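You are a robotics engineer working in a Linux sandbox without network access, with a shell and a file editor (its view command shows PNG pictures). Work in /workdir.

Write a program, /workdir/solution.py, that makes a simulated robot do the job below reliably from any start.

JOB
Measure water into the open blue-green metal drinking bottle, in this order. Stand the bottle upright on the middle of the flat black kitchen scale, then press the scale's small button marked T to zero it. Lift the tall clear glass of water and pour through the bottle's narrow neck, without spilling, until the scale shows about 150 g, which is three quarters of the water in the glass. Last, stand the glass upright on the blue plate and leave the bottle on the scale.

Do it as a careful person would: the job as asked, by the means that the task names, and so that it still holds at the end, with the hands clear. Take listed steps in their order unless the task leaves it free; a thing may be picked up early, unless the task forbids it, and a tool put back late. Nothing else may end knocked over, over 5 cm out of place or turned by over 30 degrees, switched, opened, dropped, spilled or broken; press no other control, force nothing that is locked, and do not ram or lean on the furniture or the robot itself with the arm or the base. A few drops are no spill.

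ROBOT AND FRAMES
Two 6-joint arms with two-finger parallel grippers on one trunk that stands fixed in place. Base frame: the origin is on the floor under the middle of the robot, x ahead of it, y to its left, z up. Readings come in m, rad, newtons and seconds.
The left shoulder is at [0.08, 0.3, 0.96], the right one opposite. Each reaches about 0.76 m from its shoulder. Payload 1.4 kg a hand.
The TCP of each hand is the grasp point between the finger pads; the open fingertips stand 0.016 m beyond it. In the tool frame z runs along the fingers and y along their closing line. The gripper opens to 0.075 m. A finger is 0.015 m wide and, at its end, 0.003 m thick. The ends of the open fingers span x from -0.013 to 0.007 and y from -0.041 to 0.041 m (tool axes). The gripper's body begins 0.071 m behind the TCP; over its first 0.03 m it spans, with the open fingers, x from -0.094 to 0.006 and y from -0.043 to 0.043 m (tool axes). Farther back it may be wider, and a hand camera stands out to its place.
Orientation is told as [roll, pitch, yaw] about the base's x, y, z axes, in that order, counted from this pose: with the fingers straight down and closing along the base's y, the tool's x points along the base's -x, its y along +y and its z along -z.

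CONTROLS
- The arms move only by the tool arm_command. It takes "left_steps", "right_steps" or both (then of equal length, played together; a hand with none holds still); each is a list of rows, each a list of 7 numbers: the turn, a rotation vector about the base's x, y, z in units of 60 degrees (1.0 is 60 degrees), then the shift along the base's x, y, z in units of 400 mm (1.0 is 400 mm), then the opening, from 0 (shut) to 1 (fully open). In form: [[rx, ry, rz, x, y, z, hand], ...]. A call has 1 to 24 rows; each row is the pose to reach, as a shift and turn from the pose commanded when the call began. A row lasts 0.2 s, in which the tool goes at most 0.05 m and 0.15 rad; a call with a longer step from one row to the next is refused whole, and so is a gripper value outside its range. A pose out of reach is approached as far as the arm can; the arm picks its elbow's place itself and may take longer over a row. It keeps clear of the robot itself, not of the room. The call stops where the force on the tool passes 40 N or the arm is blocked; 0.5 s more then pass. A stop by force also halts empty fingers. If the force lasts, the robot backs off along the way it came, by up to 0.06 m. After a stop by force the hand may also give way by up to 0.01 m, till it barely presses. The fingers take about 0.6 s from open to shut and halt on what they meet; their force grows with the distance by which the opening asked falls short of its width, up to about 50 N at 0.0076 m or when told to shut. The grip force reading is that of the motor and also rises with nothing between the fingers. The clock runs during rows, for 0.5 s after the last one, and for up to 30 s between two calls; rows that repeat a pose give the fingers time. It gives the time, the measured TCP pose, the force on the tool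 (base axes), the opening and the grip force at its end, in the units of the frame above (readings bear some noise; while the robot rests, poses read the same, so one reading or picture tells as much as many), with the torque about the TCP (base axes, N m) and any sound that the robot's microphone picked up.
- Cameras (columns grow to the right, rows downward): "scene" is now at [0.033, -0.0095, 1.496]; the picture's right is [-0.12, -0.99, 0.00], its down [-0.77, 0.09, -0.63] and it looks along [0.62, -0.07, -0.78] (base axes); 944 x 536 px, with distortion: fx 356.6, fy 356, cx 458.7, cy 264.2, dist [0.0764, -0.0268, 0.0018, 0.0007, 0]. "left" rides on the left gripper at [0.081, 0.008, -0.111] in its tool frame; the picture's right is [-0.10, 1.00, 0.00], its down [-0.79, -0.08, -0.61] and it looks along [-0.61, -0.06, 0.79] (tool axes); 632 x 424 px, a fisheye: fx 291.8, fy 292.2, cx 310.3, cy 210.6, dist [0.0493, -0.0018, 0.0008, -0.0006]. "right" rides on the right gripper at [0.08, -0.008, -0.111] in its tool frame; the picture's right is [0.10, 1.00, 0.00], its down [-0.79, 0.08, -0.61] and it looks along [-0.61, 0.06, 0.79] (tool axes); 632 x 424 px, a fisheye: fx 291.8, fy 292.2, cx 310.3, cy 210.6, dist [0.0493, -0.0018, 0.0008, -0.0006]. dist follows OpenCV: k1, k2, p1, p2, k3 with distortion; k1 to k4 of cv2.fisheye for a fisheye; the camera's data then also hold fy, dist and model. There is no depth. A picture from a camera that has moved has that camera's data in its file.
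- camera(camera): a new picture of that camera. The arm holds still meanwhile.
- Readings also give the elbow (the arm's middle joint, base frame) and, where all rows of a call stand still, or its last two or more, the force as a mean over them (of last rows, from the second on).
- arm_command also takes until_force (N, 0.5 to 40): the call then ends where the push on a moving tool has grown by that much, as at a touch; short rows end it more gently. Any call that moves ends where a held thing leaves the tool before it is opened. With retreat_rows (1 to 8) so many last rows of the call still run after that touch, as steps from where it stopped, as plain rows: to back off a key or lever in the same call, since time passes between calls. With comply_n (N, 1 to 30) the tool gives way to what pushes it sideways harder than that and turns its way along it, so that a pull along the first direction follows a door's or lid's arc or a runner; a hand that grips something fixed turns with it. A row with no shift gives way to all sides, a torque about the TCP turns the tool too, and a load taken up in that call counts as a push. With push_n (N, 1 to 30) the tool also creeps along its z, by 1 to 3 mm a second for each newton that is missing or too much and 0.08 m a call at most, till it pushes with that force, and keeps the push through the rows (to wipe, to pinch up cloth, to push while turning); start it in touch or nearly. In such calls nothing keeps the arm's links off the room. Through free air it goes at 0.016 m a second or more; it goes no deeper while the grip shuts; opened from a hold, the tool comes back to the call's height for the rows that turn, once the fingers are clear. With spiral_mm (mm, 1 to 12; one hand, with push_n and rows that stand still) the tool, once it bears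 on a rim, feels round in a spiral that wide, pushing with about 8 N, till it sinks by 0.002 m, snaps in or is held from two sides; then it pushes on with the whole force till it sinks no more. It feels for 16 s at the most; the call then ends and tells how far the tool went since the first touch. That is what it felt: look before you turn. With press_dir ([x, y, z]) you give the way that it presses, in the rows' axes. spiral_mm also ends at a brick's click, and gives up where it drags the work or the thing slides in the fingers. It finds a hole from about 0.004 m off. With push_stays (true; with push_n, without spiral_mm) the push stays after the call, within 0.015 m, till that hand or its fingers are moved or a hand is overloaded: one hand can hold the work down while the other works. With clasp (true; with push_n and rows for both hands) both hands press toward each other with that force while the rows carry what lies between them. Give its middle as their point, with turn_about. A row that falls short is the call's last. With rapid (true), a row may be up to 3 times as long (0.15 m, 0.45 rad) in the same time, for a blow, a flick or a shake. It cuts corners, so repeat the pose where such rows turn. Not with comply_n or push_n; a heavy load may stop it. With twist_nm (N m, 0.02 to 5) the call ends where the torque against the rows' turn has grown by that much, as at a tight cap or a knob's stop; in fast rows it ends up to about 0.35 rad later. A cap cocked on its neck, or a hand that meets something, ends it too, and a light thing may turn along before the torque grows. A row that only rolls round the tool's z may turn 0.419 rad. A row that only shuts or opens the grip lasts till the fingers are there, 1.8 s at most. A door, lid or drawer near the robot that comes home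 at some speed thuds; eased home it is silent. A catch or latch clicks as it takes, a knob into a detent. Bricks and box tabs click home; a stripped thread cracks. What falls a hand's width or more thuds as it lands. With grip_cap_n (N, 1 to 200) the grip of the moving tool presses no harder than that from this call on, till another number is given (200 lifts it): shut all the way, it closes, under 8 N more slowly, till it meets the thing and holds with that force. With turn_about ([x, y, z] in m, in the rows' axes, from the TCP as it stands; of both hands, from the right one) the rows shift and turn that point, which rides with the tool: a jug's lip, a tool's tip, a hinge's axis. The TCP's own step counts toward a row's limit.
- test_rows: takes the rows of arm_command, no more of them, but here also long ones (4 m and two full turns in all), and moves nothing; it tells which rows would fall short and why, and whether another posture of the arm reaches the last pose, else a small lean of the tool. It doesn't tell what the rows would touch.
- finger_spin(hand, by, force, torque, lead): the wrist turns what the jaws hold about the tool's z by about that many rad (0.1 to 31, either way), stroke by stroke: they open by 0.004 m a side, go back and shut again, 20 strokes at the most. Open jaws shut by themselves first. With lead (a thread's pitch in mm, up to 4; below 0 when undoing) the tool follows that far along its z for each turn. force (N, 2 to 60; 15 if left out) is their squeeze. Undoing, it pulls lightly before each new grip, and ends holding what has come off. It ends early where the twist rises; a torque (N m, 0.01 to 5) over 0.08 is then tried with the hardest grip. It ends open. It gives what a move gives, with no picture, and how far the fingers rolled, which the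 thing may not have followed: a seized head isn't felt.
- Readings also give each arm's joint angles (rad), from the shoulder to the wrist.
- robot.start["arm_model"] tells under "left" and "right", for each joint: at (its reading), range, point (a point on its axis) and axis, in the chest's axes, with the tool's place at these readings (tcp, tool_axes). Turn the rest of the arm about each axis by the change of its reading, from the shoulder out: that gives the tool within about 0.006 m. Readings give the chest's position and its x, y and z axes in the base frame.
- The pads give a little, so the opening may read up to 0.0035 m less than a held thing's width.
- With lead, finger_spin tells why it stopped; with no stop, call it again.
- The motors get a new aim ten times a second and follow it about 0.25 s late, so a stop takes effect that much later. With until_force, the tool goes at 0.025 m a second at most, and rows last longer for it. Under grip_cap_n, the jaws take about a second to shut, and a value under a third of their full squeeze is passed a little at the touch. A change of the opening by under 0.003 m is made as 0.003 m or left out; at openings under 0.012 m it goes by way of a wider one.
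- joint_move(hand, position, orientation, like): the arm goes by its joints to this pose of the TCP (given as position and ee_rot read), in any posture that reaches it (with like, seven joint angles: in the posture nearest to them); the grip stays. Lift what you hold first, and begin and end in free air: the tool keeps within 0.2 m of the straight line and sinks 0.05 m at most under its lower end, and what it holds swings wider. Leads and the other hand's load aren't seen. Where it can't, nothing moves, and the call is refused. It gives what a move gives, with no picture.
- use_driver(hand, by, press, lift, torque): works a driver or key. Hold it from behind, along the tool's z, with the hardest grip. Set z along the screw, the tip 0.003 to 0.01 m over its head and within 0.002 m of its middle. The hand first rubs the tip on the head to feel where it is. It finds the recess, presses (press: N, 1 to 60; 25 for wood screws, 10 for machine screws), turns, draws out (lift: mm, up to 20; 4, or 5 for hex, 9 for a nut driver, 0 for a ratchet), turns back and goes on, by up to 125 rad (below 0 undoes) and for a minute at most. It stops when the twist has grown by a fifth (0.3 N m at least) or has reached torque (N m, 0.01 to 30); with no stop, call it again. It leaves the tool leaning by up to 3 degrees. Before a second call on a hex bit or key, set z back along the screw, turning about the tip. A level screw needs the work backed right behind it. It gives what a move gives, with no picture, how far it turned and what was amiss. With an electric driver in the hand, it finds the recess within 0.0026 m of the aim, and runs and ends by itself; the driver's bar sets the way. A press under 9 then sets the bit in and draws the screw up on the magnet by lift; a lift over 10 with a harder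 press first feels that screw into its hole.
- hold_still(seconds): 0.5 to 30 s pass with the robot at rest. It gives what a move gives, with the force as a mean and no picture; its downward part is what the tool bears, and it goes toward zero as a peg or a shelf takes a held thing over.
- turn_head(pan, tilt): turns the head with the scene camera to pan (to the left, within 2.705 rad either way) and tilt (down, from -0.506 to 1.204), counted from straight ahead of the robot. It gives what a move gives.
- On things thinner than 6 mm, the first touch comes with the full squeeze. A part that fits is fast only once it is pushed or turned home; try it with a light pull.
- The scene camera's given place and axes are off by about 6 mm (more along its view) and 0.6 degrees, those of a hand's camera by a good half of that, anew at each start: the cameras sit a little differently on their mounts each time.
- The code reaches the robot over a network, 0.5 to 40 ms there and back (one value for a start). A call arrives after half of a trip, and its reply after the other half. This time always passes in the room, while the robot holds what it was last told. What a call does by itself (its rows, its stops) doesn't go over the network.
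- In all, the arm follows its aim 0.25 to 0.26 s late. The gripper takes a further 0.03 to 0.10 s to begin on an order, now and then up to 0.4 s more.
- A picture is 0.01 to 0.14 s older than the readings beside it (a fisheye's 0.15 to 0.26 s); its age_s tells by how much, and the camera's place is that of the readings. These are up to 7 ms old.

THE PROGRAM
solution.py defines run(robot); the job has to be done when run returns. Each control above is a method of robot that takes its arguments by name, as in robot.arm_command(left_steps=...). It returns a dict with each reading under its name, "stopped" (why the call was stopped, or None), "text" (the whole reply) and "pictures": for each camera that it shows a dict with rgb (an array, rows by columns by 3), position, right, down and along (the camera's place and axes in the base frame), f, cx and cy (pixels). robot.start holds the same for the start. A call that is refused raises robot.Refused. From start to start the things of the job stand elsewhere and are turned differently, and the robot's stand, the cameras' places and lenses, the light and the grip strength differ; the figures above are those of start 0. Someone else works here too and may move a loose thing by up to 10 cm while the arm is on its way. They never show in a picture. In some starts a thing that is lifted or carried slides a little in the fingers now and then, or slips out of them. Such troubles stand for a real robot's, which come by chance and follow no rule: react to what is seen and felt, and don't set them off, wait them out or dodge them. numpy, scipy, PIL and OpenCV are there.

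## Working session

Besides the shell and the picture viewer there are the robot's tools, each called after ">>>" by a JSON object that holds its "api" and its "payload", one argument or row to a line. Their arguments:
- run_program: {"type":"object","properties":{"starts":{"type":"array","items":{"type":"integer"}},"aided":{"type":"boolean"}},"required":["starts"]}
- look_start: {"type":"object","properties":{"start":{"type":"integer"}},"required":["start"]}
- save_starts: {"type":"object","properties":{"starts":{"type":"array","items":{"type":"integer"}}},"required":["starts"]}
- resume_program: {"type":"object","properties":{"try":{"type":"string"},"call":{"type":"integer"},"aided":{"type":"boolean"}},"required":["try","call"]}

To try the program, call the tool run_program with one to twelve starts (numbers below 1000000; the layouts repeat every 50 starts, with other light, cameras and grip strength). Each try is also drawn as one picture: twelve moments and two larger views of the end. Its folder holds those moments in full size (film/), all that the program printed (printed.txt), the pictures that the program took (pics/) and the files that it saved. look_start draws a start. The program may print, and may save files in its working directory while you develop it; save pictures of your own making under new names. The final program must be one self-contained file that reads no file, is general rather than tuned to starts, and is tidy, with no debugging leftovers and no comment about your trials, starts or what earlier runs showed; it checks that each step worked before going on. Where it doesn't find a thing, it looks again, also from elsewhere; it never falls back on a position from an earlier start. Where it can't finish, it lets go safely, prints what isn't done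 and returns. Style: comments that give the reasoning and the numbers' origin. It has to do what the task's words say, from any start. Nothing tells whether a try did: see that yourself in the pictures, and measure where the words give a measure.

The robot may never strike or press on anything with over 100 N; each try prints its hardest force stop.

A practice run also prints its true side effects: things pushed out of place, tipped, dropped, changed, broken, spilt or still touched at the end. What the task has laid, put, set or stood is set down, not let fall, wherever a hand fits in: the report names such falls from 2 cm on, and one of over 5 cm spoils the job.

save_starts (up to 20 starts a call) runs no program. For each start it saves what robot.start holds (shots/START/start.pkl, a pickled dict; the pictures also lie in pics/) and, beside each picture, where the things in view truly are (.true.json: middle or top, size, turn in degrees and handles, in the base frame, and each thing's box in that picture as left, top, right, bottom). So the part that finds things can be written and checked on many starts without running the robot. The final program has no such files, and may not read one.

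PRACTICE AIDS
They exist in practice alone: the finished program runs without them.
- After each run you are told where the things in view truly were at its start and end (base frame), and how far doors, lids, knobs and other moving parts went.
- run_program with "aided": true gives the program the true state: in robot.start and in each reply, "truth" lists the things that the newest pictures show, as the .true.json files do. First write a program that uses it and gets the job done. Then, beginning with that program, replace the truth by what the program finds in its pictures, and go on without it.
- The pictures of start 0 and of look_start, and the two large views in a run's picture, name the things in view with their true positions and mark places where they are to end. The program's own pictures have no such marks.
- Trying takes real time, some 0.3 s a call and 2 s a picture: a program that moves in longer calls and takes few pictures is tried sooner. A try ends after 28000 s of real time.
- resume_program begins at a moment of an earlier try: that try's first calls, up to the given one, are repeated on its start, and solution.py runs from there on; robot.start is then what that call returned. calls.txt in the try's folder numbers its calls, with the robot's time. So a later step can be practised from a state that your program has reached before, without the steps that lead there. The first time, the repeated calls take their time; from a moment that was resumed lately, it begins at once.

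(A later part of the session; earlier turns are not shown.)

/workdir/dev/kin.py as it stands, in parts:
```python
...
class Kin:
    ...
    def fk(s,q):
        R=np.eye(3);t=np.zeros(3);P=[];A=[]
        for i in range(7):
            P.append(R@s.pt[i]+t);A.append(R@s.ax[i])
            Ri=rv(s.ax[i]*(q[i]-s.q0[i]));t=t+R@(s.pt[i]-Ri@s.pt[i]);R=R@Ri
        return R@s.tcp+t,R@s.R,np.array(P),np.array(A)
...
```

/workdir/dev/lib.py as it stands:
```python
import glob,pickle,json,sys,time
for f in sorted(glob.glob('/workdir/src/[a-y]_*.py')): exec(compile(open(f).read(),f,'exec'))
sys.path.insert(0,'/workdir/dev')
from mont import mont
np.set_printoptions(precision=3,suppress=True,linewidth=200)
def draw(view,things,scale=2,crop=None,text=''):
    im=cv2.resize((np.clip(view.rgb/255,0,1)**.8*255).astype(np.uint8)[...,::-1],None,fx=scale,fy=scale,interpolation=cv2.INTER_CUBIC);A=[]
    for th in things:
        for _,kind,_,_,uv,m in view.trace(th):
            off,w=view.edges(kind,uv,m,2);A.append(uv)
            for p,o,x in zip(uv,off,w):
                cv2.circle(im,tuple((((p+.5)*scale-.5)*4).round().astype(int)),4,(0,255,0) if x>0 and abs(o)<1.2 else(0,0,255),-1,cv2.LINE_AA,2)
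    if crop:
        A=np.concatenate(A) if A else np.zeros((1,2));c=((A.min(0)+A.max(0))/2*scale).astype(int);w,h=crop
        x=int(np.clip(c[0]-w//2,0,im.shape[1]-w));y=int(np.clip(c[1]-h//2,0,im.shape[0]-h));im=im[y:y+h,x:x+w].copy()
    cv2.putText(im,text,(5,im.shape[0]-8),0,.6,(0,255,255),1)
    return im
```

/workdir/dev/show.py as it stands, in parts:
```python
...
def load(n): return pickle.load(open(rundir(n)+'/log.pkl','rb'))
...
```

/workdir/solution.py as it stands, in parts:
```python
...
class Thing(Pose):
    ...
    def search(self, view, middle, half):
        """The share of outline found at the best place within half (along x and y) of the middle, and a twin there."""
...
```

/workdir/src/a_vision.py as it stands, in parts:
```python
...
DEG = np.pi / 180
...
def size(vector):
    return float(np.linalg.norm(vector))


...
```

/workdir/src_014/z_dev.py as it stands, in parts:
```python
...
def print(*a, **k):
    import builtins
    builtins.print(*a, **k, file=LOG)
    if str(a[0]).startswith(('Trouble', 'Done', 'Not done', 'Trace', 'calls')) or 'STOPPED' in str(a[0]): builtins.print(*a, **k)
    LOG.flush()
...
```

```bash
cd /workdir && cat > dev/st.py <<'E'
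import sys;sys.path.insert(0,'/workdir/dev')
from show import *
from kin import Kin
KS=np.array([80,80,80,80,10,10,10]);I=[0,1,3,4,5,6]
def r0(x): return '['+' '.join(str(int(round(v))) for v in x)+']'
def steps(L,a=0,b=9999,name='tall glass'):
    st=L['calls'][0][2];K={s:Kin(st['arm_model'][s],np.array(st['chest position'])) for s in('left','right')};pq={}
    for k,side,w,ask,got,lag,owed in L['steps']:
        r=L['calls'][k][2];q=np.array(r[side+'_joint angles']);p,R,P,A=K[side].fk(q);J=np.vstack([np.cross(A,p-P).T,A.T]);nom=w*J[2]/KS
        p,R,P,A=K[side].fk(q+nom/2);Ji=np.linalg.pinv(np.vstack([np.cross(A,p-P).T,A.T]),.003)
        T=[t for t in r.get('truth',[]) if t['name']==name];rows=np.array(L['calls'][k][1][side+'_steps'])
        e=rows[-2]-rows[-1];e=np.r_[e[3:6]*.4,e[:3]*60*DEG]
        if a<=k<b: print(k,side[0],f'w{w:.1f} n{len(rows)} ask',r0(ask[:3]*1000),r0(ask[3:]/DEG),'err',r0((got-ask)[:3]*1000),r0((got-ask)[3:]/DEG),'dq',r0((Ji@lag)[I]*1000),'dr',r0((Ji@(lag+e))[I[1:4]]*1000),'nom',r0(nom[I[1:4]]*1000),f'{size(lag[:3])*1000:.0f}mm {size(lag[3:])/DEG:.1f}',(r0(np.array(T[0]['centre'])*1000)+f"t{T[0].get('tilt')}") if T else '','STOP' if r['stopped'] else '','OOR' if 'out of reach' in r['text'] else '')
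if __name__=='__main__': steps(load(sys.argv[1]),int(sys.argv[2]),int(sys.argv[3]),*sys.argv[4:])
E
python3 dev/st.py 20s0 88 99; echo; python3 dev/st.py 20s0 128 144; echo; python3 dev/st.py 20s0 188 199; echo;  python3 dev/st.py 20s4 114 124; echo; python3 dev/st.py 20s4 214 223;echo; python3 dev/st.py 20s4 332 340
```

```text
88 r w0.0 n6 ask [34 9 -10] [0 0 -1] err [0 -1 -2] [0 0 0] dq [1 -1 -5 1 -4 2] dr [6 -12 -5] nom [0 0 0] 3mm 0.4 [583 -177 985]t0  
90 r w0.0 n6 ask [34 9 -6] [0 0 0] err [1 0 0] [0 0 0] dq [2 -1 1 3 5 1] dr [6 -6 -3] nom [0 0 0] 1mm 0.2 [583 -177 985]t0  
92 r w0.0 n4 ask [12 1 -2] [0 0 0] err [0 1 2] [0 0 0] dq [-4 3 0 1 -8 -3] dr [10 -7 1] nom [0 0 0] 2mm 0.3 [583 -177 985]t0  
93 r w0.0 n6 ask [30 6 -8] [0 0 0] err [-1 0 -1] [0 0 0] dq [1 1 -1 -5 4 4] dr [9 -8 -1] nom [0 0 0] 1mm 0.4 [583 -177 985]t0  
94 r w0.0 n5 ask [0 0 0] [0 0 0] err [0 0 0] [0 0 0] dq [0 -1 -1 4 -5 -7] dr [-1 -1 4] nom [0 0 0] 1mm 0.5 [583 -177 985]t0  
95 r w4.3 n8 ask [0 0 0] [0 0 0] err [0 0 2] [0 0 0] dq [0 -22 -19 -84 1 1] dr [-22 -19 -84] nom [-27 -25 -101] 41mm 7.2 [583 -177 985]t0  
96 r w4.3 n8 ask [0 0 28] [0 0 0] err [0 0 -13] [-1 2 0] dq [1 -41 -20 -101 2 4] dr [-56 -32 -95] nom [-27 -25 -100] 55mm 9.3 [580 -178 999]t3  
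98 r w4.3 n7 ask [0 0 13] [1 -2 0] err [6 1 55] [2 -9 0] dq [1 -1 18 17 1 4] dr [-15 -12 -30] nom [-28 -26 -105] 12mm 2.0 [587 -175 985]t0 STOP 

128 r w0.0 n6 ask [29 8 -5] [0 0 0] err [0 0 3] [0 0 0] dq [2 6 1 0 6 0] dr [13 -6 6] nom [0 0 0] 3mm 0.4 [587 -175 985]t0  
129 r w0.0 n3 ask [0 0 -3] [0 0 0] err [1 0 -1] [0 0 0] dq [0 -3 3 -3 -4 0] dr [4 4 -2] nom [0 0 0] 1mm 0.3 [587 -175 985]t0  
130 r w0.0 n5 ask [0 0 0] [0 0 0] err [0 0 0] [0 0 0] dq [-1 0 0 0 -3 -1] dr [0 0 0] nom [0 0 0] 0mm 0.1 [587 -175 985]t0  
131 r w4.3 n8 ask [0 0 0] [0 0 0] err [0 -1 2] [0 0 0] dq [2 -22 -21 -83 2 0] dr [-22 -21 -83] nom [-28 -25 -101] 41mm 7.2 [587 -175 985]t0  
132 r w4.3 n8 ask [0 1 28] [0 0 0] err [-1 0 -14] [0 2 0] dq [2 -41 -25 -98 5 0] dr [-56 -37 -92] nom [-28 -25 -100] 56mm 9.3 [584 -175 998]t3  
134 r w4.3 n7 ask [1 0 14] [0 -2 0] err [1 0 -3] [0 1 0] dq [4 -30 -17 -95 7 -2] dr [-60 -34 -139] nom [-28 -25 -101] 46mm 8.1 [586 -174 1009]t1  
137 r w4.3 n12 ask [58 55 2] [0 0 4] err [-1 1 -8] [0 1 0] dq [3 -32 -22 -106 12 0] dr [-25 -36 -99] nom [-32 -25 -100] 55mm 9.1 [643 -119 1003]t2  
139 r w4.3 n7 ask [28 25 9] [0 -2 1] err [-2 1 -6] [0 1 0] dq [2 -30 -25 -101 13 -3] dr [-23 -40 -95] nom [-33 -26 -100] 55mm 9.0 [669 -93 1005]t2  
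141 r w4.3 n11 ask [2 -1 77] [0 -1 0] err [3 0 -16] [-1 2 0] dq [0 -55 -8 -109 4 0] dr [-48 -28 -103] nom [-34 -26 -100] 64mm 9.9 [674 -93 1066]t3  
143 r w4.3 n7 ask [-3 0 16] [1 -2 0] err [-9 -3 -55] [-3 9 0] dq [2 -86 0 -214 11 -2] dr [-143 31 -290] nom [-33 -25 -95] 102mm 17.2 [656 -97 1029]t10 STOP 

188 r w4.3 n8 ask [0 0 0] [0 0 0] err [0 0 2] [0 0 0] dq [-1 -21 -23 -82 -1 3] dr [-21 -23 -82] nom [-28 -25 -101] 41mm 7.2 [595 -172 985]t0  
189 r w4.3 n8 ask [0 0 28] [0 0 0] err [0 -1 -13] [0 2 0] dq [1 -39 -20 -102 -1 1] dr [-54 -34 -96] nom [-28 -25 -100] 55mm 9.2 [593 -172 999]t3  
191 r w4.3 n7 ask [0 1 13] [0 -2 0] err [0 0 -8] [0 1 0] dq [0 -37 -16 -104 -2 2] dr [-67 -27 -152] nom [-28 -25 -100] 52mm 9.0 [594 -172 1004]t2  
193 r w4.3 n7 ask [0 0 8] [0 -1 0] err [-1 -1 -3] [0 1 0] dq [2 -33 -17 -96 -3 2] dr [-65 -14 -162] nom [-28 -25 -101] 49mm 8.4 [593 -172 1010]t1  
196 r w4.3 n12 ask [56 57 2] [0 0 4] err [-2 0 -11] [0 2 0] dq [1 -34 -23 -100 1 2] dr [-27 -37 -94] nom [-32 -25 -100] 55mm 9.0 [647 -115 1000]t2  
198 r w4.3 n7 ask [23 21 11] [0 -2 1] err [-6 -1 -26] [-1 5 0] dq [0 -48 -18 -158 2 -2] dr [-41 -33 -152] nom [-33 -25 -98] 76mm 12.8 [663 -95 987]t5 STOP 

114 r w4.3 n11 ask [26 47 13] [-13 -5 0] err [-2 0 -6] [0 1 0] dq [3 -27 -20 -96 -9 -25] dr [-21 -34 -92] nom [-28 -25 -90] 45mm 9.0 [601 -233 1098]t38  
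116 r w4.3 n8 ask [15 21 12] [-6 -4 -1] err [-2 -1 -8] [0 1 0] dq [6 -26 -33 -90 1 -28] dr [-20 -45 -89] nom [-28 -25 -93] 51mm 9.3 [615 -217 1103]t44  
118 r w4.3 n6 ask [2 1 8] [1 -1 -1] err [0 0 -4] [0 1 0] dq [6 -29 -20 -89 1 -32] dr [-30 -43 -150] nom [-29 -25 -94] 46mm 8.7 [617 -216 1107]t44  
121 r w4.3 n11 ask [17 41 20] [-12 -5 1] err [-1 1 -3] [0 1 0] dq [4 -30 -14 -100 6 -32] dr [-23 -36 -94] nom [-30 -25 -95] 47mm 8.8 [636 -178 1127]t56  
123 r w4.3 n6 ask [1 -2 3] [1 -1 -1] err [-8 -1 -47] [-1 9 -1] dq [5 -74 -12 -181 14 -56] dr [-108 7 -243] nom [-30 -24 -88] 88mm 16.3 [623 -183 1084]t54 STOP 

216 r w4.3 n11 ask [17 39 20] [-12 -4 1] err [-2 -1 -6] [0 1 0] dq [-1 -27 -21 -103 6 -27] dr [-21 -42 -97] nom [-30 -25 -94] 49mm 9.0 [632 -182 1124]t56  
218 r w4.3 n6 ask [2 -1 6] [1 -1 -1] err [-2 -1 -8] [0 2 0] dq [0 -30 -19 -107 9 -28] dr [-38 -13 -184] nom [-30 -25 -94] 51mm 9.3 [631 -182 1122]t55  
220 r w4.3 n7 ask [2 1 8] [0 -2 0] err [1 0 -6] [0 1 0] dq [1 -32 -23 -100 10 -30] dr [-39 -22 -187] nom [-30 -25 -95] 53mm 9.4 [635 -181 1123]t56  
222 r w4.3 n5 ask [-1 0 6] [0 -1 0] err [-11 -1 -43] [-1 9 0] dq [1 -69 -12 -196 18 -53] dr [-96 -19 -202] nom [-29 -24 -87] 88mm 16.6 [618 -184 1088]t54 STOP 

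333 r w4.3 n6 ask [1 2 1] [-3 -1 0] err [0 0 -4] [0 0 0] dq [4 -22 -44 -83 6 -27] dr [-16 -70 -78] nom [-30 -25 -94] 53mm 8.9 [635 -183 1131]t60  
336 r w4.3 n6 ask [0 0 6] [-3 -2 0] err [0 0 1] [0 0 0] dq [4 -25 -31 -91 7 -31] dr [-27 -57 -105] nom [-30 -25 -95] 50mm 8.8 [636 -185 1139]t63  
339 r w4.3 n6 ask [0 0 0] [-2 -1 0] err [-6 -1 -33] [0 6 0] dq [6 -47 -39 -137 14 -54] dr [-63 -27 -185] nom [-29 -24 -90] 76mm 13.5 [627 -188 1110]t64 STOP 
```

```bash
cd /workdir && for n in 015 016 017 018; do echo "== $n"; grep -v '^\s*$' runs/${n}_start0/solution.py | tail -n +3 | cut -c1-190 | head -32; cat runs/${n}_start0/printed.txt | cut -c1-150 | head -24; done
```

```text
== 015
np.set_printoptions(precision=1, suppress=True, linewidth=200)
def run(robot):
    S={'r':robot.start};LOG=[]
    def pose(r): return np.array(r['right_position']),Rot.from_euler('xyz',r['right_ee_rot'])
    def row(d): return [*map(float,np.r_[np.array(d[3:])/(np.pi/3),np.array(d[:3])/.4]),0.0]
    home=pose(S['r'])
    def call(name,rows,**kw):
        try: r=robot.arm_command(right_steps=[row(d) for d in rows],**kw)
        except robot.Refused as e: print(name,'refused',e);return False
        LOG.append((name,rows,kw,{k:v for k,v in r.items() if k!='pictures'},{k:v for k,v in S['r'].items() if k!='pictures'}));S['r']=r
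        if r['stopped'] and 'blocked' not in r['stopped']: print(name,r['stopped'])
        return bool(r['stopped'])
    def restore():
        for _ in range(6):
            p,R=pose(S['r']);d=np.r_[home[0]-p,(home[1]*R.inv()).as_rotvec()]
            if np.linalg.norm(d[:3])<.012: return
            call('restore',[d*s for s in (.15,.4,.7,.9,1)])
    def z(mm): return np.array([0,0,mm/1000,0,0,0])
    def y(mm): return np.array([0,mm/1000,0,0,0,0])
    T=[('zero1',lambda s:[z(0)],{}),('zero6',lambda s:[z(0)]*6,{}),
       ('z5 n1',lambda s:[z(5*s)],{}),('z5 n6',lambda s:[z(5*s)]*6,{}),
       ('z20 n1',lambda s:[z(20*s)],{}),('z20 n6',lambda s:[z(20*s)]*6,{}),
       ('y10 n1',lambda s:[y(-10*s)],{}),('y10 n6',lambda s:[y(-10*s)]*6,{}),
       ('over n3',lambda s:[z(12*s),z(20*s),z(5*s)],{}),
       ('rapid z5 n3',lambda s:[z(5*s)]*3,{'rapid':True}),('uf z5 n3',lambda s:[z(5*s)]*3,{'until_force':40})]
    for name,f,kw in T:
        o=''
        for i in range(8):
            b=call(name,f(1 if i%2==0 else -1),**kw);o+='B' if b else '.'
            if b: restore()
            if S['r']['right_opening']<.05: print('lost');break
        print(name,o,'restore blocks so far',sum(1 for l in LOG if l[0]=='restore' and l[3]['stopped']))
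zero1 BB...... restore blocks so far 8
zero6 .....B.. restore blocks so far 13
z5 n1 ........ restore blocks so far 13
z5 n6 ........ restore blocks so far 13
z20 n1 ........ restore blocks so far 13
z20 n6 ........ restore blocks so far 13
y10 n1 ........ restore blocks so far 13
y10 n6 ........ restore blocks so far 13
over n3 ........ restore blocks so far 13
rapid z5 n3 ........ restore blocks so far 13
uf z5 n3 ........ restore blocks so far 13
== 016
R0=np.diag([-1.,1,-1])
def rv(v): return Rot.from_rotvec(v).as_matrix()
def logr(R): return Rot.from_matrix(R).as_rotvec()
def att(yaw,down,roll=0):
    return Rot.from_euler('ZYX',[yaw,down,roll]).as_matrix()@np.array([[0,0,1.],[0,1,0],[-1,0,0]])
class Kin:
    def __init__(s,m,chest):
        s.q0=np.array(m['at']);s.rng=np.array(m['range']);s.pt=np.array(m['point'])+chest;s.ax=np.array(m['axis'])
        s.tcp=np.array(m['tcp'])+chest;s.R=np.array(m['tool_axes']).T
    def fk(s,q):
        R=np.eye(3);t=np.zeros(3);P=[];A=[]
        for i in range(7):
            P.append(R@s.pt[i]+t);A.append(R@s.ax[i])
            Ri=rv(s.ax[i]*(q[i]-s.q0[i]));t=t+R@(s.pt[i]-Ri@s.pt[i]);R=R@Ri
        return R@s.tcp+t,R@s.R,np.array(P),np.array(A)
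    def ik(s,p,R,q=None):
        q=(s.q0 if q is None else q).copy()
        for it in range(60):
            pp,RR,P,A=s.fk(q)
            e=np.r_[p-pp,0.3*logr(R@RR.T)]
            if np.linalg.norm(e)<1e-4:break
            J=np.vstack([np.cross(A,pp-P).T,0.3*A.T])
            d=J.T@np.linalg.solve(J@J.T+1e-4*np.eye(6),e)
            d*=min(1,0.4/np.abs(d).max())
            q=np.clip(q+d,s.rng[:,0],s.rng[:,1])
        m=np.minimum(q-s.rng[:,0],s.rng[:,1]-q);m[2]=9
        return q,np.linalg.norm(e),m
MODEL={'at': [-0.00506, 0.46496, 0.0, 1.627, 1.04231, 1.57464, -0.00454], 'range': [[-2.58309, 3.01942], [-1.53589, 2.05949], [0.0, 0.0], [0.03491, 3.05433], [-1.53589, 1.53589], [0.03491, 3
DQ=np.array([-0.0014982311743759191, -0.05606644635224911, 0.0, -0.010950826928734392, -0.11454360888155941, -0.0023904115905239998, -0.0021427949871977575])
np.set_printoptions(precision=1, suppress=True, linewidth=200)
def run(robot):
    K=Kin(MODEL,np.array([0,0,.96]));S={'r':robot.start};LOG=[];out=open('notes.txt','w')
plain B....
rapid .....
uf .....
twist .....
comply .....
both .....
== 017
np.set_printoptions(precision=1, suppress=True, linewidth=200)
def run(robot):
    S={'r':robot.start};LOG=[]
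    def pose(r): return np.array(r['right_position']),Rot.from_euler('xyz',r['right_ee_rot'])
    def row(d): return [*map(float,np.r_[np.array(d[3:])/(np.pi/3),np.array(d[:3])/.4]),0.0]
    home=pose(S['r'])
    def call(name,rows,both=False,**kw):
        if both: kw['left_steps']=[[0,0,0,0,0,0.05*(i==len(rows)-1)*S.setdefault('s',1),0] for i in range(len(rows))];S['s']*=-1
        try: r=robot.arm_command(right_steps=[row(d) for d in rows],**kw)
        except robot.Refused as e: print(name,'refused',str(e)[:80]);return False
        LOG.append((name,rows,kw,{k:v for k,v in r.items() if k!='pictures'},{k:v for k,v in S['r'].items() if k!='pictures'}));S['r']=r
        if r['stopped'] and 'blocked' not in r['stopped']: print(name,r['stopped'][:90])
        return bool(r['stopped'])
    Z=np.zeros(6)
    T=[('comply',dict(comply_n=30)),('rapid',dict(rapid=True)),('uf',dict(until_force=40)),('twist',dict(twist_nm=5)),('both',dict(both=True)),('about',dict(turn_about=[0,0,.01])),('plain',{
    first=True
    for name,kw in T:
        o=''
        for i in range(3):
            b=False
            if not first:
                p,R=pose(S['r']);d=np.r_[home[0]-p,(home[1]*R.inv()).as_rotvec()]
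                b=call(name+' raise',[d*s for s in (.15,.4,.7,.9,1,1,1)],**kw);o+='R' if b else 'r'
            first=False
            for j in range(3):
                if b: break
                b=call(name+' zero',[Z+[0,0,-.001,0,0,0]]*4,**kw);o+='B' if b else '.'
            o+=' '
        print(name,o)
    pickle.dump(LOG,open('exp.pkl','wb'))
comply ... R r... 
rapid R R R 
uf R R R 
twist R R R 
both R R R 
about R R R 
plain R R R 
== 018
R0=np.diag([-1.,1,-1])
def rv(v): return Rot.from_rotvec(v).as_matrix()
def logr(R): return Rot.from_matrix(R).as_rotvec()
def att(yaw,down,roll=0):
    return Rot.from_euler('ZYX',[yaw,down,roll]).as_matrix()@np.array([[0,0,1.],[0,1,0],[-1,0,0]])
class Kin:
    def __init__(s,m,chest):
        s.q0=np.array(m['at']);s.rng=np.array(m['range']);s.pt=np.array(m['point'])+chest;s.ax=np.array(m['axis'])
        s.tcp=np.array(m['tcp'])+chest;s.R=np.array(m['tool_axes']).T
    def fk(s,q):
        R=np.eye(3);t=np.zeros(3);P=[];A=[]
        for i in range(7):
            P.append(R@s.pt[i]+t);A.append(R@s.ax[i])
            Ri=rv(s.ax[i]*(q[i]-s.q0[i]));t=t+R@(s.pt[i]-Ri@s.pt[i]);R=R@Ri
        return R@s.tcp+t,R@s.R,np.array(P),np.array(A)
    def ik(s,p,R,q=None):
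        q=(s.q0 if q is None else q).copy()
        for it in range(60):
            pp,RR,P,A=s.fk(q)
            e=np.r_[p-pp,0.3*logr(R@RR.T)]
            if np.linalg.norm(e)<1e-4:break
            J=np.vstack([np.cross(A,pp-P).T,0.3*A.T])
            d=J.T@np.linalg.solve(J@J.T+1e-4*np.eye(6),e)
            d*=min(1,0.4/np.abs(d).max())
            q=np.clip(q+d,s.rng[:,0],s.rng[:,1])
        m=np.minimum(q-s.rng[:,0],s.rng[:,1]-q);m[2]=9
        return q,np.linalg.norm(e),m
MODEL={'at': [-0.00506, 0.46496, 0.0, 1.627, 1.04231, 1.57464, -0.00454], 'range': [[-2.58309, 3.01942], [-1.53589, 2.05949], [0.0, 0.0], [0.03491, 3.05433], [-1.53589, 1.53589], [0.03491, 3
np.set_printoptions(precision=1, suppress=True, linewidth=200)
def run(robot):
    K=Kin(MODEL,np.array([0,0,.96]));S={'r':robot.start};out=open('notes.txt','w')
    def q(): return np.array(S['r']['right_joint angles'])
```

```bash
cd /workdir && grep -v '^\s*$' runs/019_start0/solution.py | sed -n '/^def run/,$p' | cut -c1-200; cat runs/019_start0/notes.txt | cut -c1-130 | awk 'NR%1==0' | head -70; cat runs/019_start0/calls.txt | head -3
```

```text
def run(robot):
    K=Kin(MODEL,np.array([0,0,.96]));S={'r':robot.start};out=open('notes.txt','w')
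    def q(): return np.array(S['r']['right_joint angles'])
    S['c']=q();home=q()
    def row(qa,qb):
        pa,Ra,_,_=K.fk(qa);pb,Rb,_,_=K.fk(qb)
        return [*map(float,np.r_[logr(Rb@Ra.T)/(np.pi/3),(pb-pa)/.4]),0.0]
    def call(name,qs,show=True,**kw):
        before=q();F0=S['r']['right_contact_force']
        r=robot.arm_command(right_steps=[row(S['c'],x) for x in qs],**kw)
        S['r']=r;S['c']=qs[-1].copy()
        ref=before if r['stopped'] else q()
        d=row(ref,S['c']);F=np.array(F0 if r['stopped'] else r['right_contact_force'])
        if r['stopped'] or np.linalg.norm(d[:3])*60>8.3 or name=='go': print(name,'dq',np.round((S['c']-ref)[[1,3,4,5,6]]*1000),'mv',np.round((q()-before)[[1,3,4]]*1000),round(np.linalg.norm(d[3:6])*4
        if r['stopped']: S['c']=before.copy()
        return bool(r['stopped'])
    def e(*v): 
        x=np.zeros(7);x[[1,3,4]]=v;return x/1000
    p0,R0,_,_=K.fk(home);yaw=np.arctan2(R0[1,2],R0[0,2]);ahead=np.array([np.cos(yaw),np.sin(yaw),0])
    for name,dp,roll in [('near',[0,0,.1],0),('far',[.1,0,.12],0),('tilt',[0,0,.12],.75)]:
        goal=K.ik(p0+dp,rv(-roll*ahead)@R0,q())[0]
        for _ in range(2):
            t=goal+e(-42,-35,-115);c=S['c'].copy()
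            call('go',[c+(t-c)*s for s in np.linspace(.1,1,10)]+[t,t,goal+e(-24,-22,-85)])
        for i in range(22):
            if call(name,[S['c']+e(-1.6,-1.5,-3)]*7): break
    out.close()
go dq [-29. -19. -95.   3.  -2.] mv [-113. -284.  409.] 47 8.2 F [ 1.  1. -3.] 3.6 
go dq [ -29.  -19. -103.    3.   -2.] mv [0. 0. 8.] 49 8.7 F [-1.  0. -2.] 2.5 
near dq [ -31.  -18. -108.    3.   -2.] mv [ 0. -2.  2.] 50 9.0 F [-3. -1. -6.] 6.7 
near dq [ -33.  -20. -113.    3.   -0.] mv [0. 0. 2.] 53 9.5 F [-2. -0. -6.] 6.1 
near dq [ -34.  -21. -112.    3.   -0.] mv [ 0.  0. -4.] 55 9.6 F [ 1.  0. -5.] 4.8 
near dq [ -36.  -23. -115.    3.   -0.] mv [0. 0. 0.] 57 9.9 F [-0.  0. -6.] 5.5 
near dq [ -35.  -24. -115.    3.   -0.] mv [-2.  0. -3.] 57 10.0 F [-0.  0. -5.] 5.4 
near dq [ -37.  -26. -118.    3.   -0.] mv [0. 0. 0.] 60 10.3 F [ 0. -0. -5.] 5.1 
near dq [ -39.  -27. -117.    3.   -0.] mv [ 0.  0. -4.] 61 10.5 F [ 1. -0. -5.] 5.5 
near dq [ -40.  -27. -120.    3.   -0.] mv [ 0. -2.  0.] 62 10.7 F [-1.  1. -6.] 6.5 
near dq [ -42.  -28. -123.    3.   -0.] mv [0. 0. 0.] 65 11.1 F [-1. -0. -7.] 7.3 
near dq [ -43.  -29. -116.    3.   -2.] mv [  0.  -1. -10.] 64 10.8 F [-1. -1. -5.] 5.3 
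near dq [ -45.  -28. -119.    2.   -0.] mv [ 0. -2.  0.] 65 11.0 F [ 1.  0. -6.] 6.6 
near dq [ -47.  -28. -118.    2.    1.] mv [ 0. -2. -4.] 66 11.0 F [ 1. -1. -5.] 5.6 
near dq [ -48.  -29. -121.    2.    1.] mv [ 18.  19. 107.] 68 11.4 F [ 1. -1. -5.] 5.6 BLOCKED
go dq [-24. -31. -93.  -2.  -4.] mv [ 364. -577.   98.] 52 8.5 F [-6.  0. -6.] 8.6 
go dq [ -23.  -27. -101.   -2.   -4.] mv [-1. -4.  8.] 51 8.7 F [ 7.  1. -0.] 7.3 
far dq [ -26.  -29. -106.   -2.   -4.] mv [1. 0. 2.] 55 9.2 F [-2.  0. -5.] 4.9 
far dq [ -27.  -30. -107.   -2.   -4.] mv [ 0.  0. -2.] 57 9.4 F [-0.  1. -4.] 3.9 
far dq [ -29.  -32. -110.   -2.   -4.] mv [0. 0. 0.] 59 9.8 F [-3.  0. -6.] 6.8 
far dq [ -31.  -31. -112.   -2.   -4.] mv [ 0. -2. -1.] 60 9.9 F [-1. -1. -5.] 4.9 
far dq [ -32.  -33. -115.   -2.   -4.] mv [0. 0. 0.] 63 10.3 F [-4. -1. -6.] 7.7 
far dq [ -34.  -34. -114.   -2.   -4.] mv [ 0.  0. -4.] 64 10.4 F [-0. -0. -5.] 5.4 
far dq [ -35.  -36. -117.   -2.   -4.] mv [0. 0. 0.] 67 10.8 F [-2. -1. -7.] 7.5 
far dq [ -37.  -37. -120.   -2.   -4.] mv [ 21.  16. 100.] 69 11.1 F [-2. -1. -7.] 7.5 BLOCKED
go dq [-30. -18. -98.  16. -27.] mv [-392.  543. -313.] 48 8.3 F [ 3.  1. -1.] 3.6 
go dq [-28. -20. -98.  14. -29.] mv [-2.  2.  0.] 47 8.2 F [ 3.  1. -3.] 4.0 
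tilt dq [ -30.  -21. -103.   14.  -29.] mv [0. 0. 2.] 50 8.7 F [ 2.  1. -4.] 4.1 
tilt dq [ -32.  -23. -106.   12.  -29.] mv [0. 0. 0.] 52 9.0 F [-0.  0. -5.] 4.9 
tilt dq [ -33.  -24. -107.   10.  -29.] mv [ 0.  0. -2.] 54 9.3 F [ 2. -0. -4.] 4.2 
tilt dq [ -35.  -26. -112.   10.  -29.] mv [0. 0. 2.] 57 9.7 F [-1. -2. -6.] 5.8 
tilt dq [ -36.  -27. -111.   16.  -29.] mv [ 0.  0. -4.] 58 9.9 F [ 1.  1. -4.] 4.1 
tilt dq [ -38.  -27. -114.   12.  -29.] mv [ 0. -2.  0.] 60 10.1 F [ 2. -1. -6.] 6.2 
tilt dq [ -40.  -28. -114.    9.  -29.] mv [ 0.  0. -3.] 61 10.2 F [ 1. -0. -5.] 5.3 
tilt dq [ -39.  -30. -117.   12.  -29.] mv [-2.  0.  0.] 62 10.5 F [ 1.  1. -5.] 5.4 
tilt dq [ -41.  -31. -113.    9.  -27.] mv [ 0.  0. -7.] 63 10.4 F [ 2. -0. -4.] 4.8 
tilt dq [ -42.  -33. -116.    9.  -27.] mv [0. 0. 0.] 65 10.8 F [ 1.  0. -6.] 6.2 
tilt dq [ -44.  -34. -115.   10.  -27.] mv [ 0.  0. -4.] 67 10.9 F [ 2.  0. -6.] 6.0 
tilt dq [ -46.  -34. -118.   10.  -27.] mv [ 0. -2.  0.] 68 11.1 F [ 0.  0. -7.] 7.1 
tilt dq [ -47.  -35. -121.   10.  -27.] mv [18. 18. 96.] 70 11.5 F [ 0.  0. -7.] 7.1 BLOCKED
1 2.8 s arm_command
2 6.2 s arm_command
3 7.9 s arm_command
```

```bash
cd /workdir && grep -v '^\s*$' runs/018_start0/solution.py | sed -n '/^def run/,$p' | cut -c1-200 | tail -n +4; cat runs/018_start0/notes.txt | cut -c1-130 | head -40; ls runs/01[5-8]_start0 | tr '\n' ' '; python3 - <<'E'
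import pickle,re,collections
for n in ('015','017','016'):
    try: L=pickle.load(open(f'/workdir/runs/{n}_start0/exp.pkl','rb'))
    except Exception as e: print(n,e);continue
    c=collections.Counter()
    for l in L:
        r=[x for x in l if isinstance(x,dict) and 'stopped' in x][0]
        if r['stopped']: c[(len(l[1]),re.search(r'row (\d+)',r['stopped'])[1])]+=1
    print(n,c)
E
```

```text
    S['c']=q();home=q()
    def row(qa,qb):
        pa,Ra,_,_=K.fk(qa);pb,Rb,_,_=K.fk(qb)
        return [*map(float,np.r_[logr(Rb@Ra.T)/(np.pi/3),(pb-pa)/.4]),0.0]
    def call(name,qs,show=True,**kw):
        before=q();F0=S['r']['right_contact_force']
        r=robot.arm_command(right_steps=[row(S['c'],x) for x in qs],**kw)
        S['r']=r;S['c']=qs[-1].copy()
        ref=before if r['stopped'] else q()
        d=row(ref,S['c']);F=np.array(F0 if r['stopped'] else r['right_contact_force'])
        if r['stopped'] or np.linalg.norm(d[:3])*60>7.5: print(name,'dq',np.round((S['c']-ref)[[1,3,4]]*1000),'mv',np.round((q()-before)[[1,3,4]]*1000),round(np.linalg.norm(d[3:6])*400),round(np.linal
        if r['stopped']: S['c']=before.copy()
        return bool(r['stopped'])
    def e(*v): 
        x=np.zeros(7);x[[1,3,4]]=v;return x/1000
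    for name,bias in [('A',(0,0)),('B',(8,-7)),('C',(-8,7)),('D',(0,0))]:
        t=home+e(18,16,66)+e(*bias,0)
        call(name,[S['c']+(t-S['c'])*s for s in (.2,.4,.6,.8,1,1)])
        for i in range(16):
            if call(name,[S['c']+e(1.6,1.5,6)]*6): break
    call('end',[S['c']+(home-S['c'])*s for s in (.2,.4,.6,.8,1,1)])
    out.close()
A dq [24. 22. 88.] mv [0. 0. 0.] 44 7.7 F [-0. -0.  2.] 1.7 
A dq [24. 24. 94.] mv [2. 0. 0.] 46 8.1 F [-0. -0.  3.] 2.9 
A dq [26. 25. 98.] mv [0. 0. 2.] 48 8.5 F [-0. -0.  3.] 3.1 
A dq [ 27.  27. 104.] mv [0. 0. 0.] 51 9.0 F [0. 0. 3.] 2.7 
A dq [ 29.  28. 110.] mv [0. 0. 0.] 54 9.6 F [-1. -1.  2.] 2.5 
A dq [ 30.  30. 115.] mv [0. 0. 1.] 57 10.0 F [-0. -1.  3.] 3.3 
A dq [ 32.  31. 122.] mv [ 0.  0. -1.] 60 10.6 F [-1. -0.  2.] 2.6 
A dq [ 34.  33. 128.] mv [0. 0. 0.] 63 11.1 F [-1. -1.  5.] 5.7 
A dq [ 35.  34. 133.] mv [0. 0. 1.] 65 11.6 F [-0. -1.  3.] 3.4 
A dq [ 37.  36. 139.] mv [0. 0. 0.] 68 12.1 F [-0. -0.  4.] 4.1 
A dq [ 38.  35. 146.] mv [ 0.  2. -1.] 70 12.6 F [1. 0. 6.] 6.0 
A dq [ 40.  37. 152.] mv [0. 0. 0.] 73 13.1 F [ 2. -0.  5.] 5.7 
A dq [ 42.  38. 158.] mv [0. 0. 0.] 76 13.6 F [1. 0. 6.] 6.5 
B dq [32. 22. 84.] mv [0. 0. 0.] 46 7.9 F [-2.  0.  4.] 4.4 
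B dq [34. 23. 90.] mv [0. 0. 0.] 49 8.4 F [-0. -0.  4.] 3.9 
B dq [35. 25. 96.] mv [0. 0. 0.] 52 8.9 F [-0. -0.  5.] 5.0 
B dq [ 37.  26. 103.] mv [ 0.  0. -1.] 55 9.5 F [ 0. -1.  5.] 5.5 
B dq [ 36.  28. 109.] mv [2. 0. 0.] 57 9.9 F [-1.  0.  6.] 5.6 
B dq [ 38.  29. 114.] mv [0. 0. 1.] 60 10.4 F [-1. -0.  6.] 5.9 
B dq [ 40.  31. 120.] mv [0. 0. 0.] 63 10.9 F [-2.  0.  5.] 5.6 
B dq [ 41.  32. 127.] mv [ 0.  0. -1.] 66 11.5 F [-1. -0.  4.] 4.3 
B dq [ 43.  34. 132.] mv [0. 0. 1.] 69 11.9 F [-2. -1.  5.] 5.6 
B dq [ 44.  35. 138.] mv [0. 0. 0.] 71 12.5 F [-1. -0.  6.] 5.8 
B dq [ 46.  37. 144.] mv [0. 0. 0.] 74 13.0 F [-1. -1.  6.] 6.1 
B dq [ 48.  38. 150.] mv [0. 0. 0.] 77 13.5 F [-0. -0.  6.] 5.9 
C dq [16. 29. 86.] mv [0. 0. 0.] 43 7.5 F [3. 1. 3.] 4.0 
C dq [18. 31. 92.] mv [0. 0. 0.] 46 8.1 F [3. 0. 3.] 4.2 
C dq [20. 32. 98.] mv [0. 0. 0.] 49 8.6 F [0. 0. 3.] 3.1 
C dq [ 21.  34. 103.] mv [0. 0. 1.] 51 9.0 F [2. 0. 3.] 3.5 
C dq [ 23.  35. 109.] mv [0. 0. 0.] 54 9.6 F [ 3. -0.  3.] 4.3 
C dq [ 24.  37. 115.] mv [0. 0. 0.] 57 10.1 F [2. 0. 3.] 3.6 
C dq [ 26.  38. 121.] mv [0. 0. 0.] 60 10.6 F [2. 0. 4.] 4.3 
C dq [ 28.  40. 127.] mv [0. 0. 0.] 63 11.1 F [2. 0. 4.] 3.9 
C dq [ 29.  39. 133.] mv [0. 2. 0.] 65 11.5 F [3. 0. 3.] 3.8 
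C dq [ 31.  43. 137.] mv [ 0. -2.  2.] 68 12.1 F [1. 0. 4.] 4.4 
C dq [ 32.  42. 145.] mv [ 0.  2. -2.] 71 12.6 F [ 3. -0.  5.] 5.8 
C dq [ 34.  44. 149.] mv [0. 0. 2.] 73 13.0 F [3. 0. 3.] 4.2 
C dq [ 36.  43. 158.] mv [ 0.  2. -3.] 76 13.6 F [4. 1. 6.] 7.4 
D dq [26. 25. 85.] mv [0. 0. 2.] 45 7.8 F [-1. -0.  2.] 2.3 
D dq [28. 26. 91.] mv [0. 0. 0.] 48 8.3 F [-0.  0.  2.] 2.5 
runs/015_start0: calls.txt exp.pkl film film.png printed.txt solution.py  runs/016_start0: calls.txt film film.png notes.txt printed.txt solution.py  runs/017_start0: calls.txt exp.pkl film film.png printed.txt solution.py  runs/018_start0: calls.txt film film.png notes.txt printed.txt solution.py 015 Counter({(5, '5'): 13, (1, '1'): 2, (6, '6'): 1})
017 Counter({(7, '7'): 19})
016 [Errno 2] No such file or directory: '/workdir/runs/016_start0/exp.pkl'
```

```bash
cd /workdir && python3 - <<'E'
import pickle,re,collections,numpy as np
L=pickle.load(open(f'/workdir/runs/015_start0/exp.pkl','rb'))
for name,rows,kw,r,b in L[:44]:
    print(name,len(rows),np.round(rows[-1][:3]*1000).astype(int),r['clock'],np.round(np.array(r['right_position'])*1000,1),np.round(np.array(r['right_joint angles'])[[1,3,4]],3),r['right_contact_force'],r['right_grip_force'],'B' if r['stopped'] else '')
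E
```

```text
zero1 1 [0 0 0] 134.5 [ 666.8  -97.4 1069.4] [ 0.59   1.246 -0.005] [1.1, 0.7, -2.8] 50.2 B
restore 5 [ 7  2 45] 136.1 [ 676.3  -94.7 1096.2] [ 0.592  1.225 -0.087] [-6.1, -1.7, -6.3] 50.0 
restore 5 [-2 -1 18] 138.1 [ 669.   -96.  1060.6] [ 0.607  1.239 -0.003] [3.4, 0.8, -2.2] 50.4 B
restore 5 [ 5  1 54] 139.6 [ 678.9  -94.4 1090.2] [ 0.607  1.213 -0.079] [-5.6, -2.8, -6.7] 49.5 
restore 5 [-5 -1 24] 141.6 [ 672.6  -95.7 1055.2] [0.628 1.222 0.002] [0.3, -0.1, -1.0] 49.7 B
restore 5 [ 1  0 59] 143.6 [ 670.7  -95.8 1033.3] [0.646 1.237 0.014] [0.1, 0.2, 0.1] 49.6 B
restore 5 [ 3  0 81] 145.1 [ 682.   -93.3 1073. ] [ 0.635  1.211 -0.075] [10.8, 3.4, -4.8] 49.8 
zero1 1 [0 0 0] 146.3 [ 673.3  -95.4 1033.3] [0.656 1.223 0.014] [0.8, -0.3, -1.7] 49.9 B
restore 5 [ 1  0 81] 148.3 [ 672.5  -95.6 1033.1] [0.654 1.225 0.019] [0.6, 0.7, -2.1] 49.7 B
restore 5 [ 1  0 81] 150.4 [ 672.1  -95.9 1032.8] [0.651 1.236 0.009] [0.6, 1.1, -2.1] 49.9 B
restore 5 [ 2  0 81] 152.4 [ 672.3  -96.2 1032.3] [0.651 1.234 0.012] [0.4, -0.6, -1.7] 49.5 B
restore 5 [ 2  1 82] 154.4 [ 671.2  -96.2 1032.6] [0.649 1.236 0.016] [0.7, -0.1, -2.7] 48.6 B
restore 5 [ 3  1 82] 156.4 [ 672.1  -96.2 1032.5] [0.649 1.239 0.007] [-0.3, -0.2, -2.5] 49.0 B
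restore 5 [ 2  1 82] 157.9 [ 679.3  -93.8 1064.8] [ 0.635  1.216 -0.054] [13.4, 4.1, -2.3] 48.6 
zero1 1 [0 0 0] 158.7 [ 680.3  -93.5 1068.7] [ 0.634  1.216 -0.066] [7.1, 1.7, -3.7] 48.2 
zero1 1 [0 0 0] 159.4 [ 680.3  -93.5 1068.8] [ 0.634  1.216 -0.066] [6.5, 2.1, -3.8] 48.4 
zero1 1 [0 0 0] 160.1 [ 680.3  -93.5 1068.8] [ 0.634  1.216 -0.066] [5.9, 1.9, -3.9] 47.9 
zero1 1 [0 0 0] 160.8 [ 680.2  -93.5 1068.8] [ 0.634  1.216 -0.066] [5.7, 2.6, -5.2] 48.2 
zero1 1 [0 0 0] 161.5 [ 680.2  -93.5 1068.9] [ 0.634  1.218 -0.066] [6.0, 2.0, -4.5] 48.3 
zero1 1 [0 0 0] 162.2 [ 680.2  -93.5 1068.9] [ 0.634  1.218 -0.066] [4.8, 1.7, -4.3] 48.1 
zero6 6 [0 0 0] 163.9 [ 680.2  -93.6 1069. ] [ 0.632  1.218 -0.066] [6.4, 2.6, -4.7] 47.9 
zero6 6 [0 0 0] 165.7 [ 680.1  -93.6 1069.1] [ 0.632  1.218 -0.066] [6.7, 1.8, -4.3] 48.3 
zero6 6 [0 0 0] 167.4 [ 680.1  -93.6 1069.2] [ 0.632  1.218 -0.066] [6.2, 1.7, -4.9] 48.3 
zero6 6 [0 0 0] 169.1 [ 679.9  -93.5 1069.5] [ 0.632  1.218 -0.066] [7.1, 2.0, -3.9] 48.1 
zero6 6 [0 0 0] 170.8 [ 679.9  -93.5 1069.6] [ 0.632  1.218 -0.066] [5.7, 2.2, -4.9] 48.1 
zero6 6 [0 0 0] 173.0 [ 671.1  -96.2 1032.9] [0.649 1.23  0.021] [0.6, 0.3, -3.2] 48.3 B
restore 5 [ 3  1 81] 175.0 [ 673.1  -95.8 1032.6] [0.654 1.232 0.007] [-0.1, 0.0, -2.1] 48.4 B
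restore 5 [ 1  0 82] 177.1 [ 671.7  -96.3 1032.4] [0.653 1.23  0.017] [-0.2, 1.0, 0.1] 48.7 B
restore 5 [ 2  1 82] 179.1 [ 671.8  -95.8 1032. ] [0.653 1.232 0.014] [-0.3, -0.3, -1.3] 48.5 B
restore 5 [ 2  0 82] 180.7 [ 679.8  -94.7 1063.4] [ 0.635  1.223 -0.061] [14.2, 4.1, -3.0] 47.8 
restore 5 [-6 -1 51] 182.7 [ 671.7  -96.1 1062.1] [0.62  1.215 0.01 ] [0.8, -0.3, -2.4] 48.2 B
restore 5 [ 2  1 52] 184.7 [ 671.   -96.3 1041.2] [0.639 1.232 0.014] [0.8, 0.6, -3.4] 47.8 B
zero6 6 [0 0 0] 186.4 [ 670.8  -96.3 1040.1] [0.639 1.232 0.016] [0.8, 0.5, -3.1] 48.1 
zero6 6 [0 0 0] 188.1 [ 670.8  -96.3 1039.8] [0.639 1.234 0.016] [1.1, 0.2, -1.7] 48.3 
z5 n1 1 [0 0 5] 188.9 [ 669.8  -96.9 1038. ] [0.639 1.234 0.024] [-8.9, -2.8, -6.6] 47.8 
z5 n1 1 [ 0  0 -5] 189.6 [ 670.3  -96.7 1037.7] [0.639 1.236 0.019] [1.8, 0.6, -2.0] 48.2 
z5 n1 1 [0 0 5] 190.3 [ 669.8  -97.2 1037.3] [0.639 1.236 0.023] [-11.2, -4.6, -7.6] 48.2 
z5 n1 1 [ 0  0 -5] 191.0 [ 670.1  -96.9 1037.5] [0.641 1.236 0.019] [2.8, 0.9, -1.6] 48.1 
z5 n1 1 [0 0 5] 191.7 [ 669.5  -96.9 1036.9] [0.639 1.236 0.023] [-5.2, -1.4, -6.2] 48.2 
z5 n1 1 [ 0  0 -5] 192.4 [ 670.   -96.3 1036.4] [0.641 1.236 0.021] [-0.3, -1.1, -2.6] 48.0 
z5 n1 1 [0 0 5] 193.2 [ 670.   -96.8 1036.6] [0.641 1.236 0.023] [-5.2, -1.4, -4.4] 47.9 
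z5 n1 1 [ 0  0 -5] 193.9 [ 670.3  -96.8 1036.9] [0.641 1.236 0.019] [4.2, 0.8, -1.9] 48.3 
z5 n6 6 [0 0 5] 195.6 [ 669.7  -96.9 1036.3] [0.641 1.236 0.024] [-4.3, -1.6, -5.5] 48.3 
z5 n6 6 [ 0  0 -5] 197.3 [ 669.8  -96.5 1035.9] [0.642 1.236 0.023] [-0.3, 0.3, -3.1] 48.1 
```

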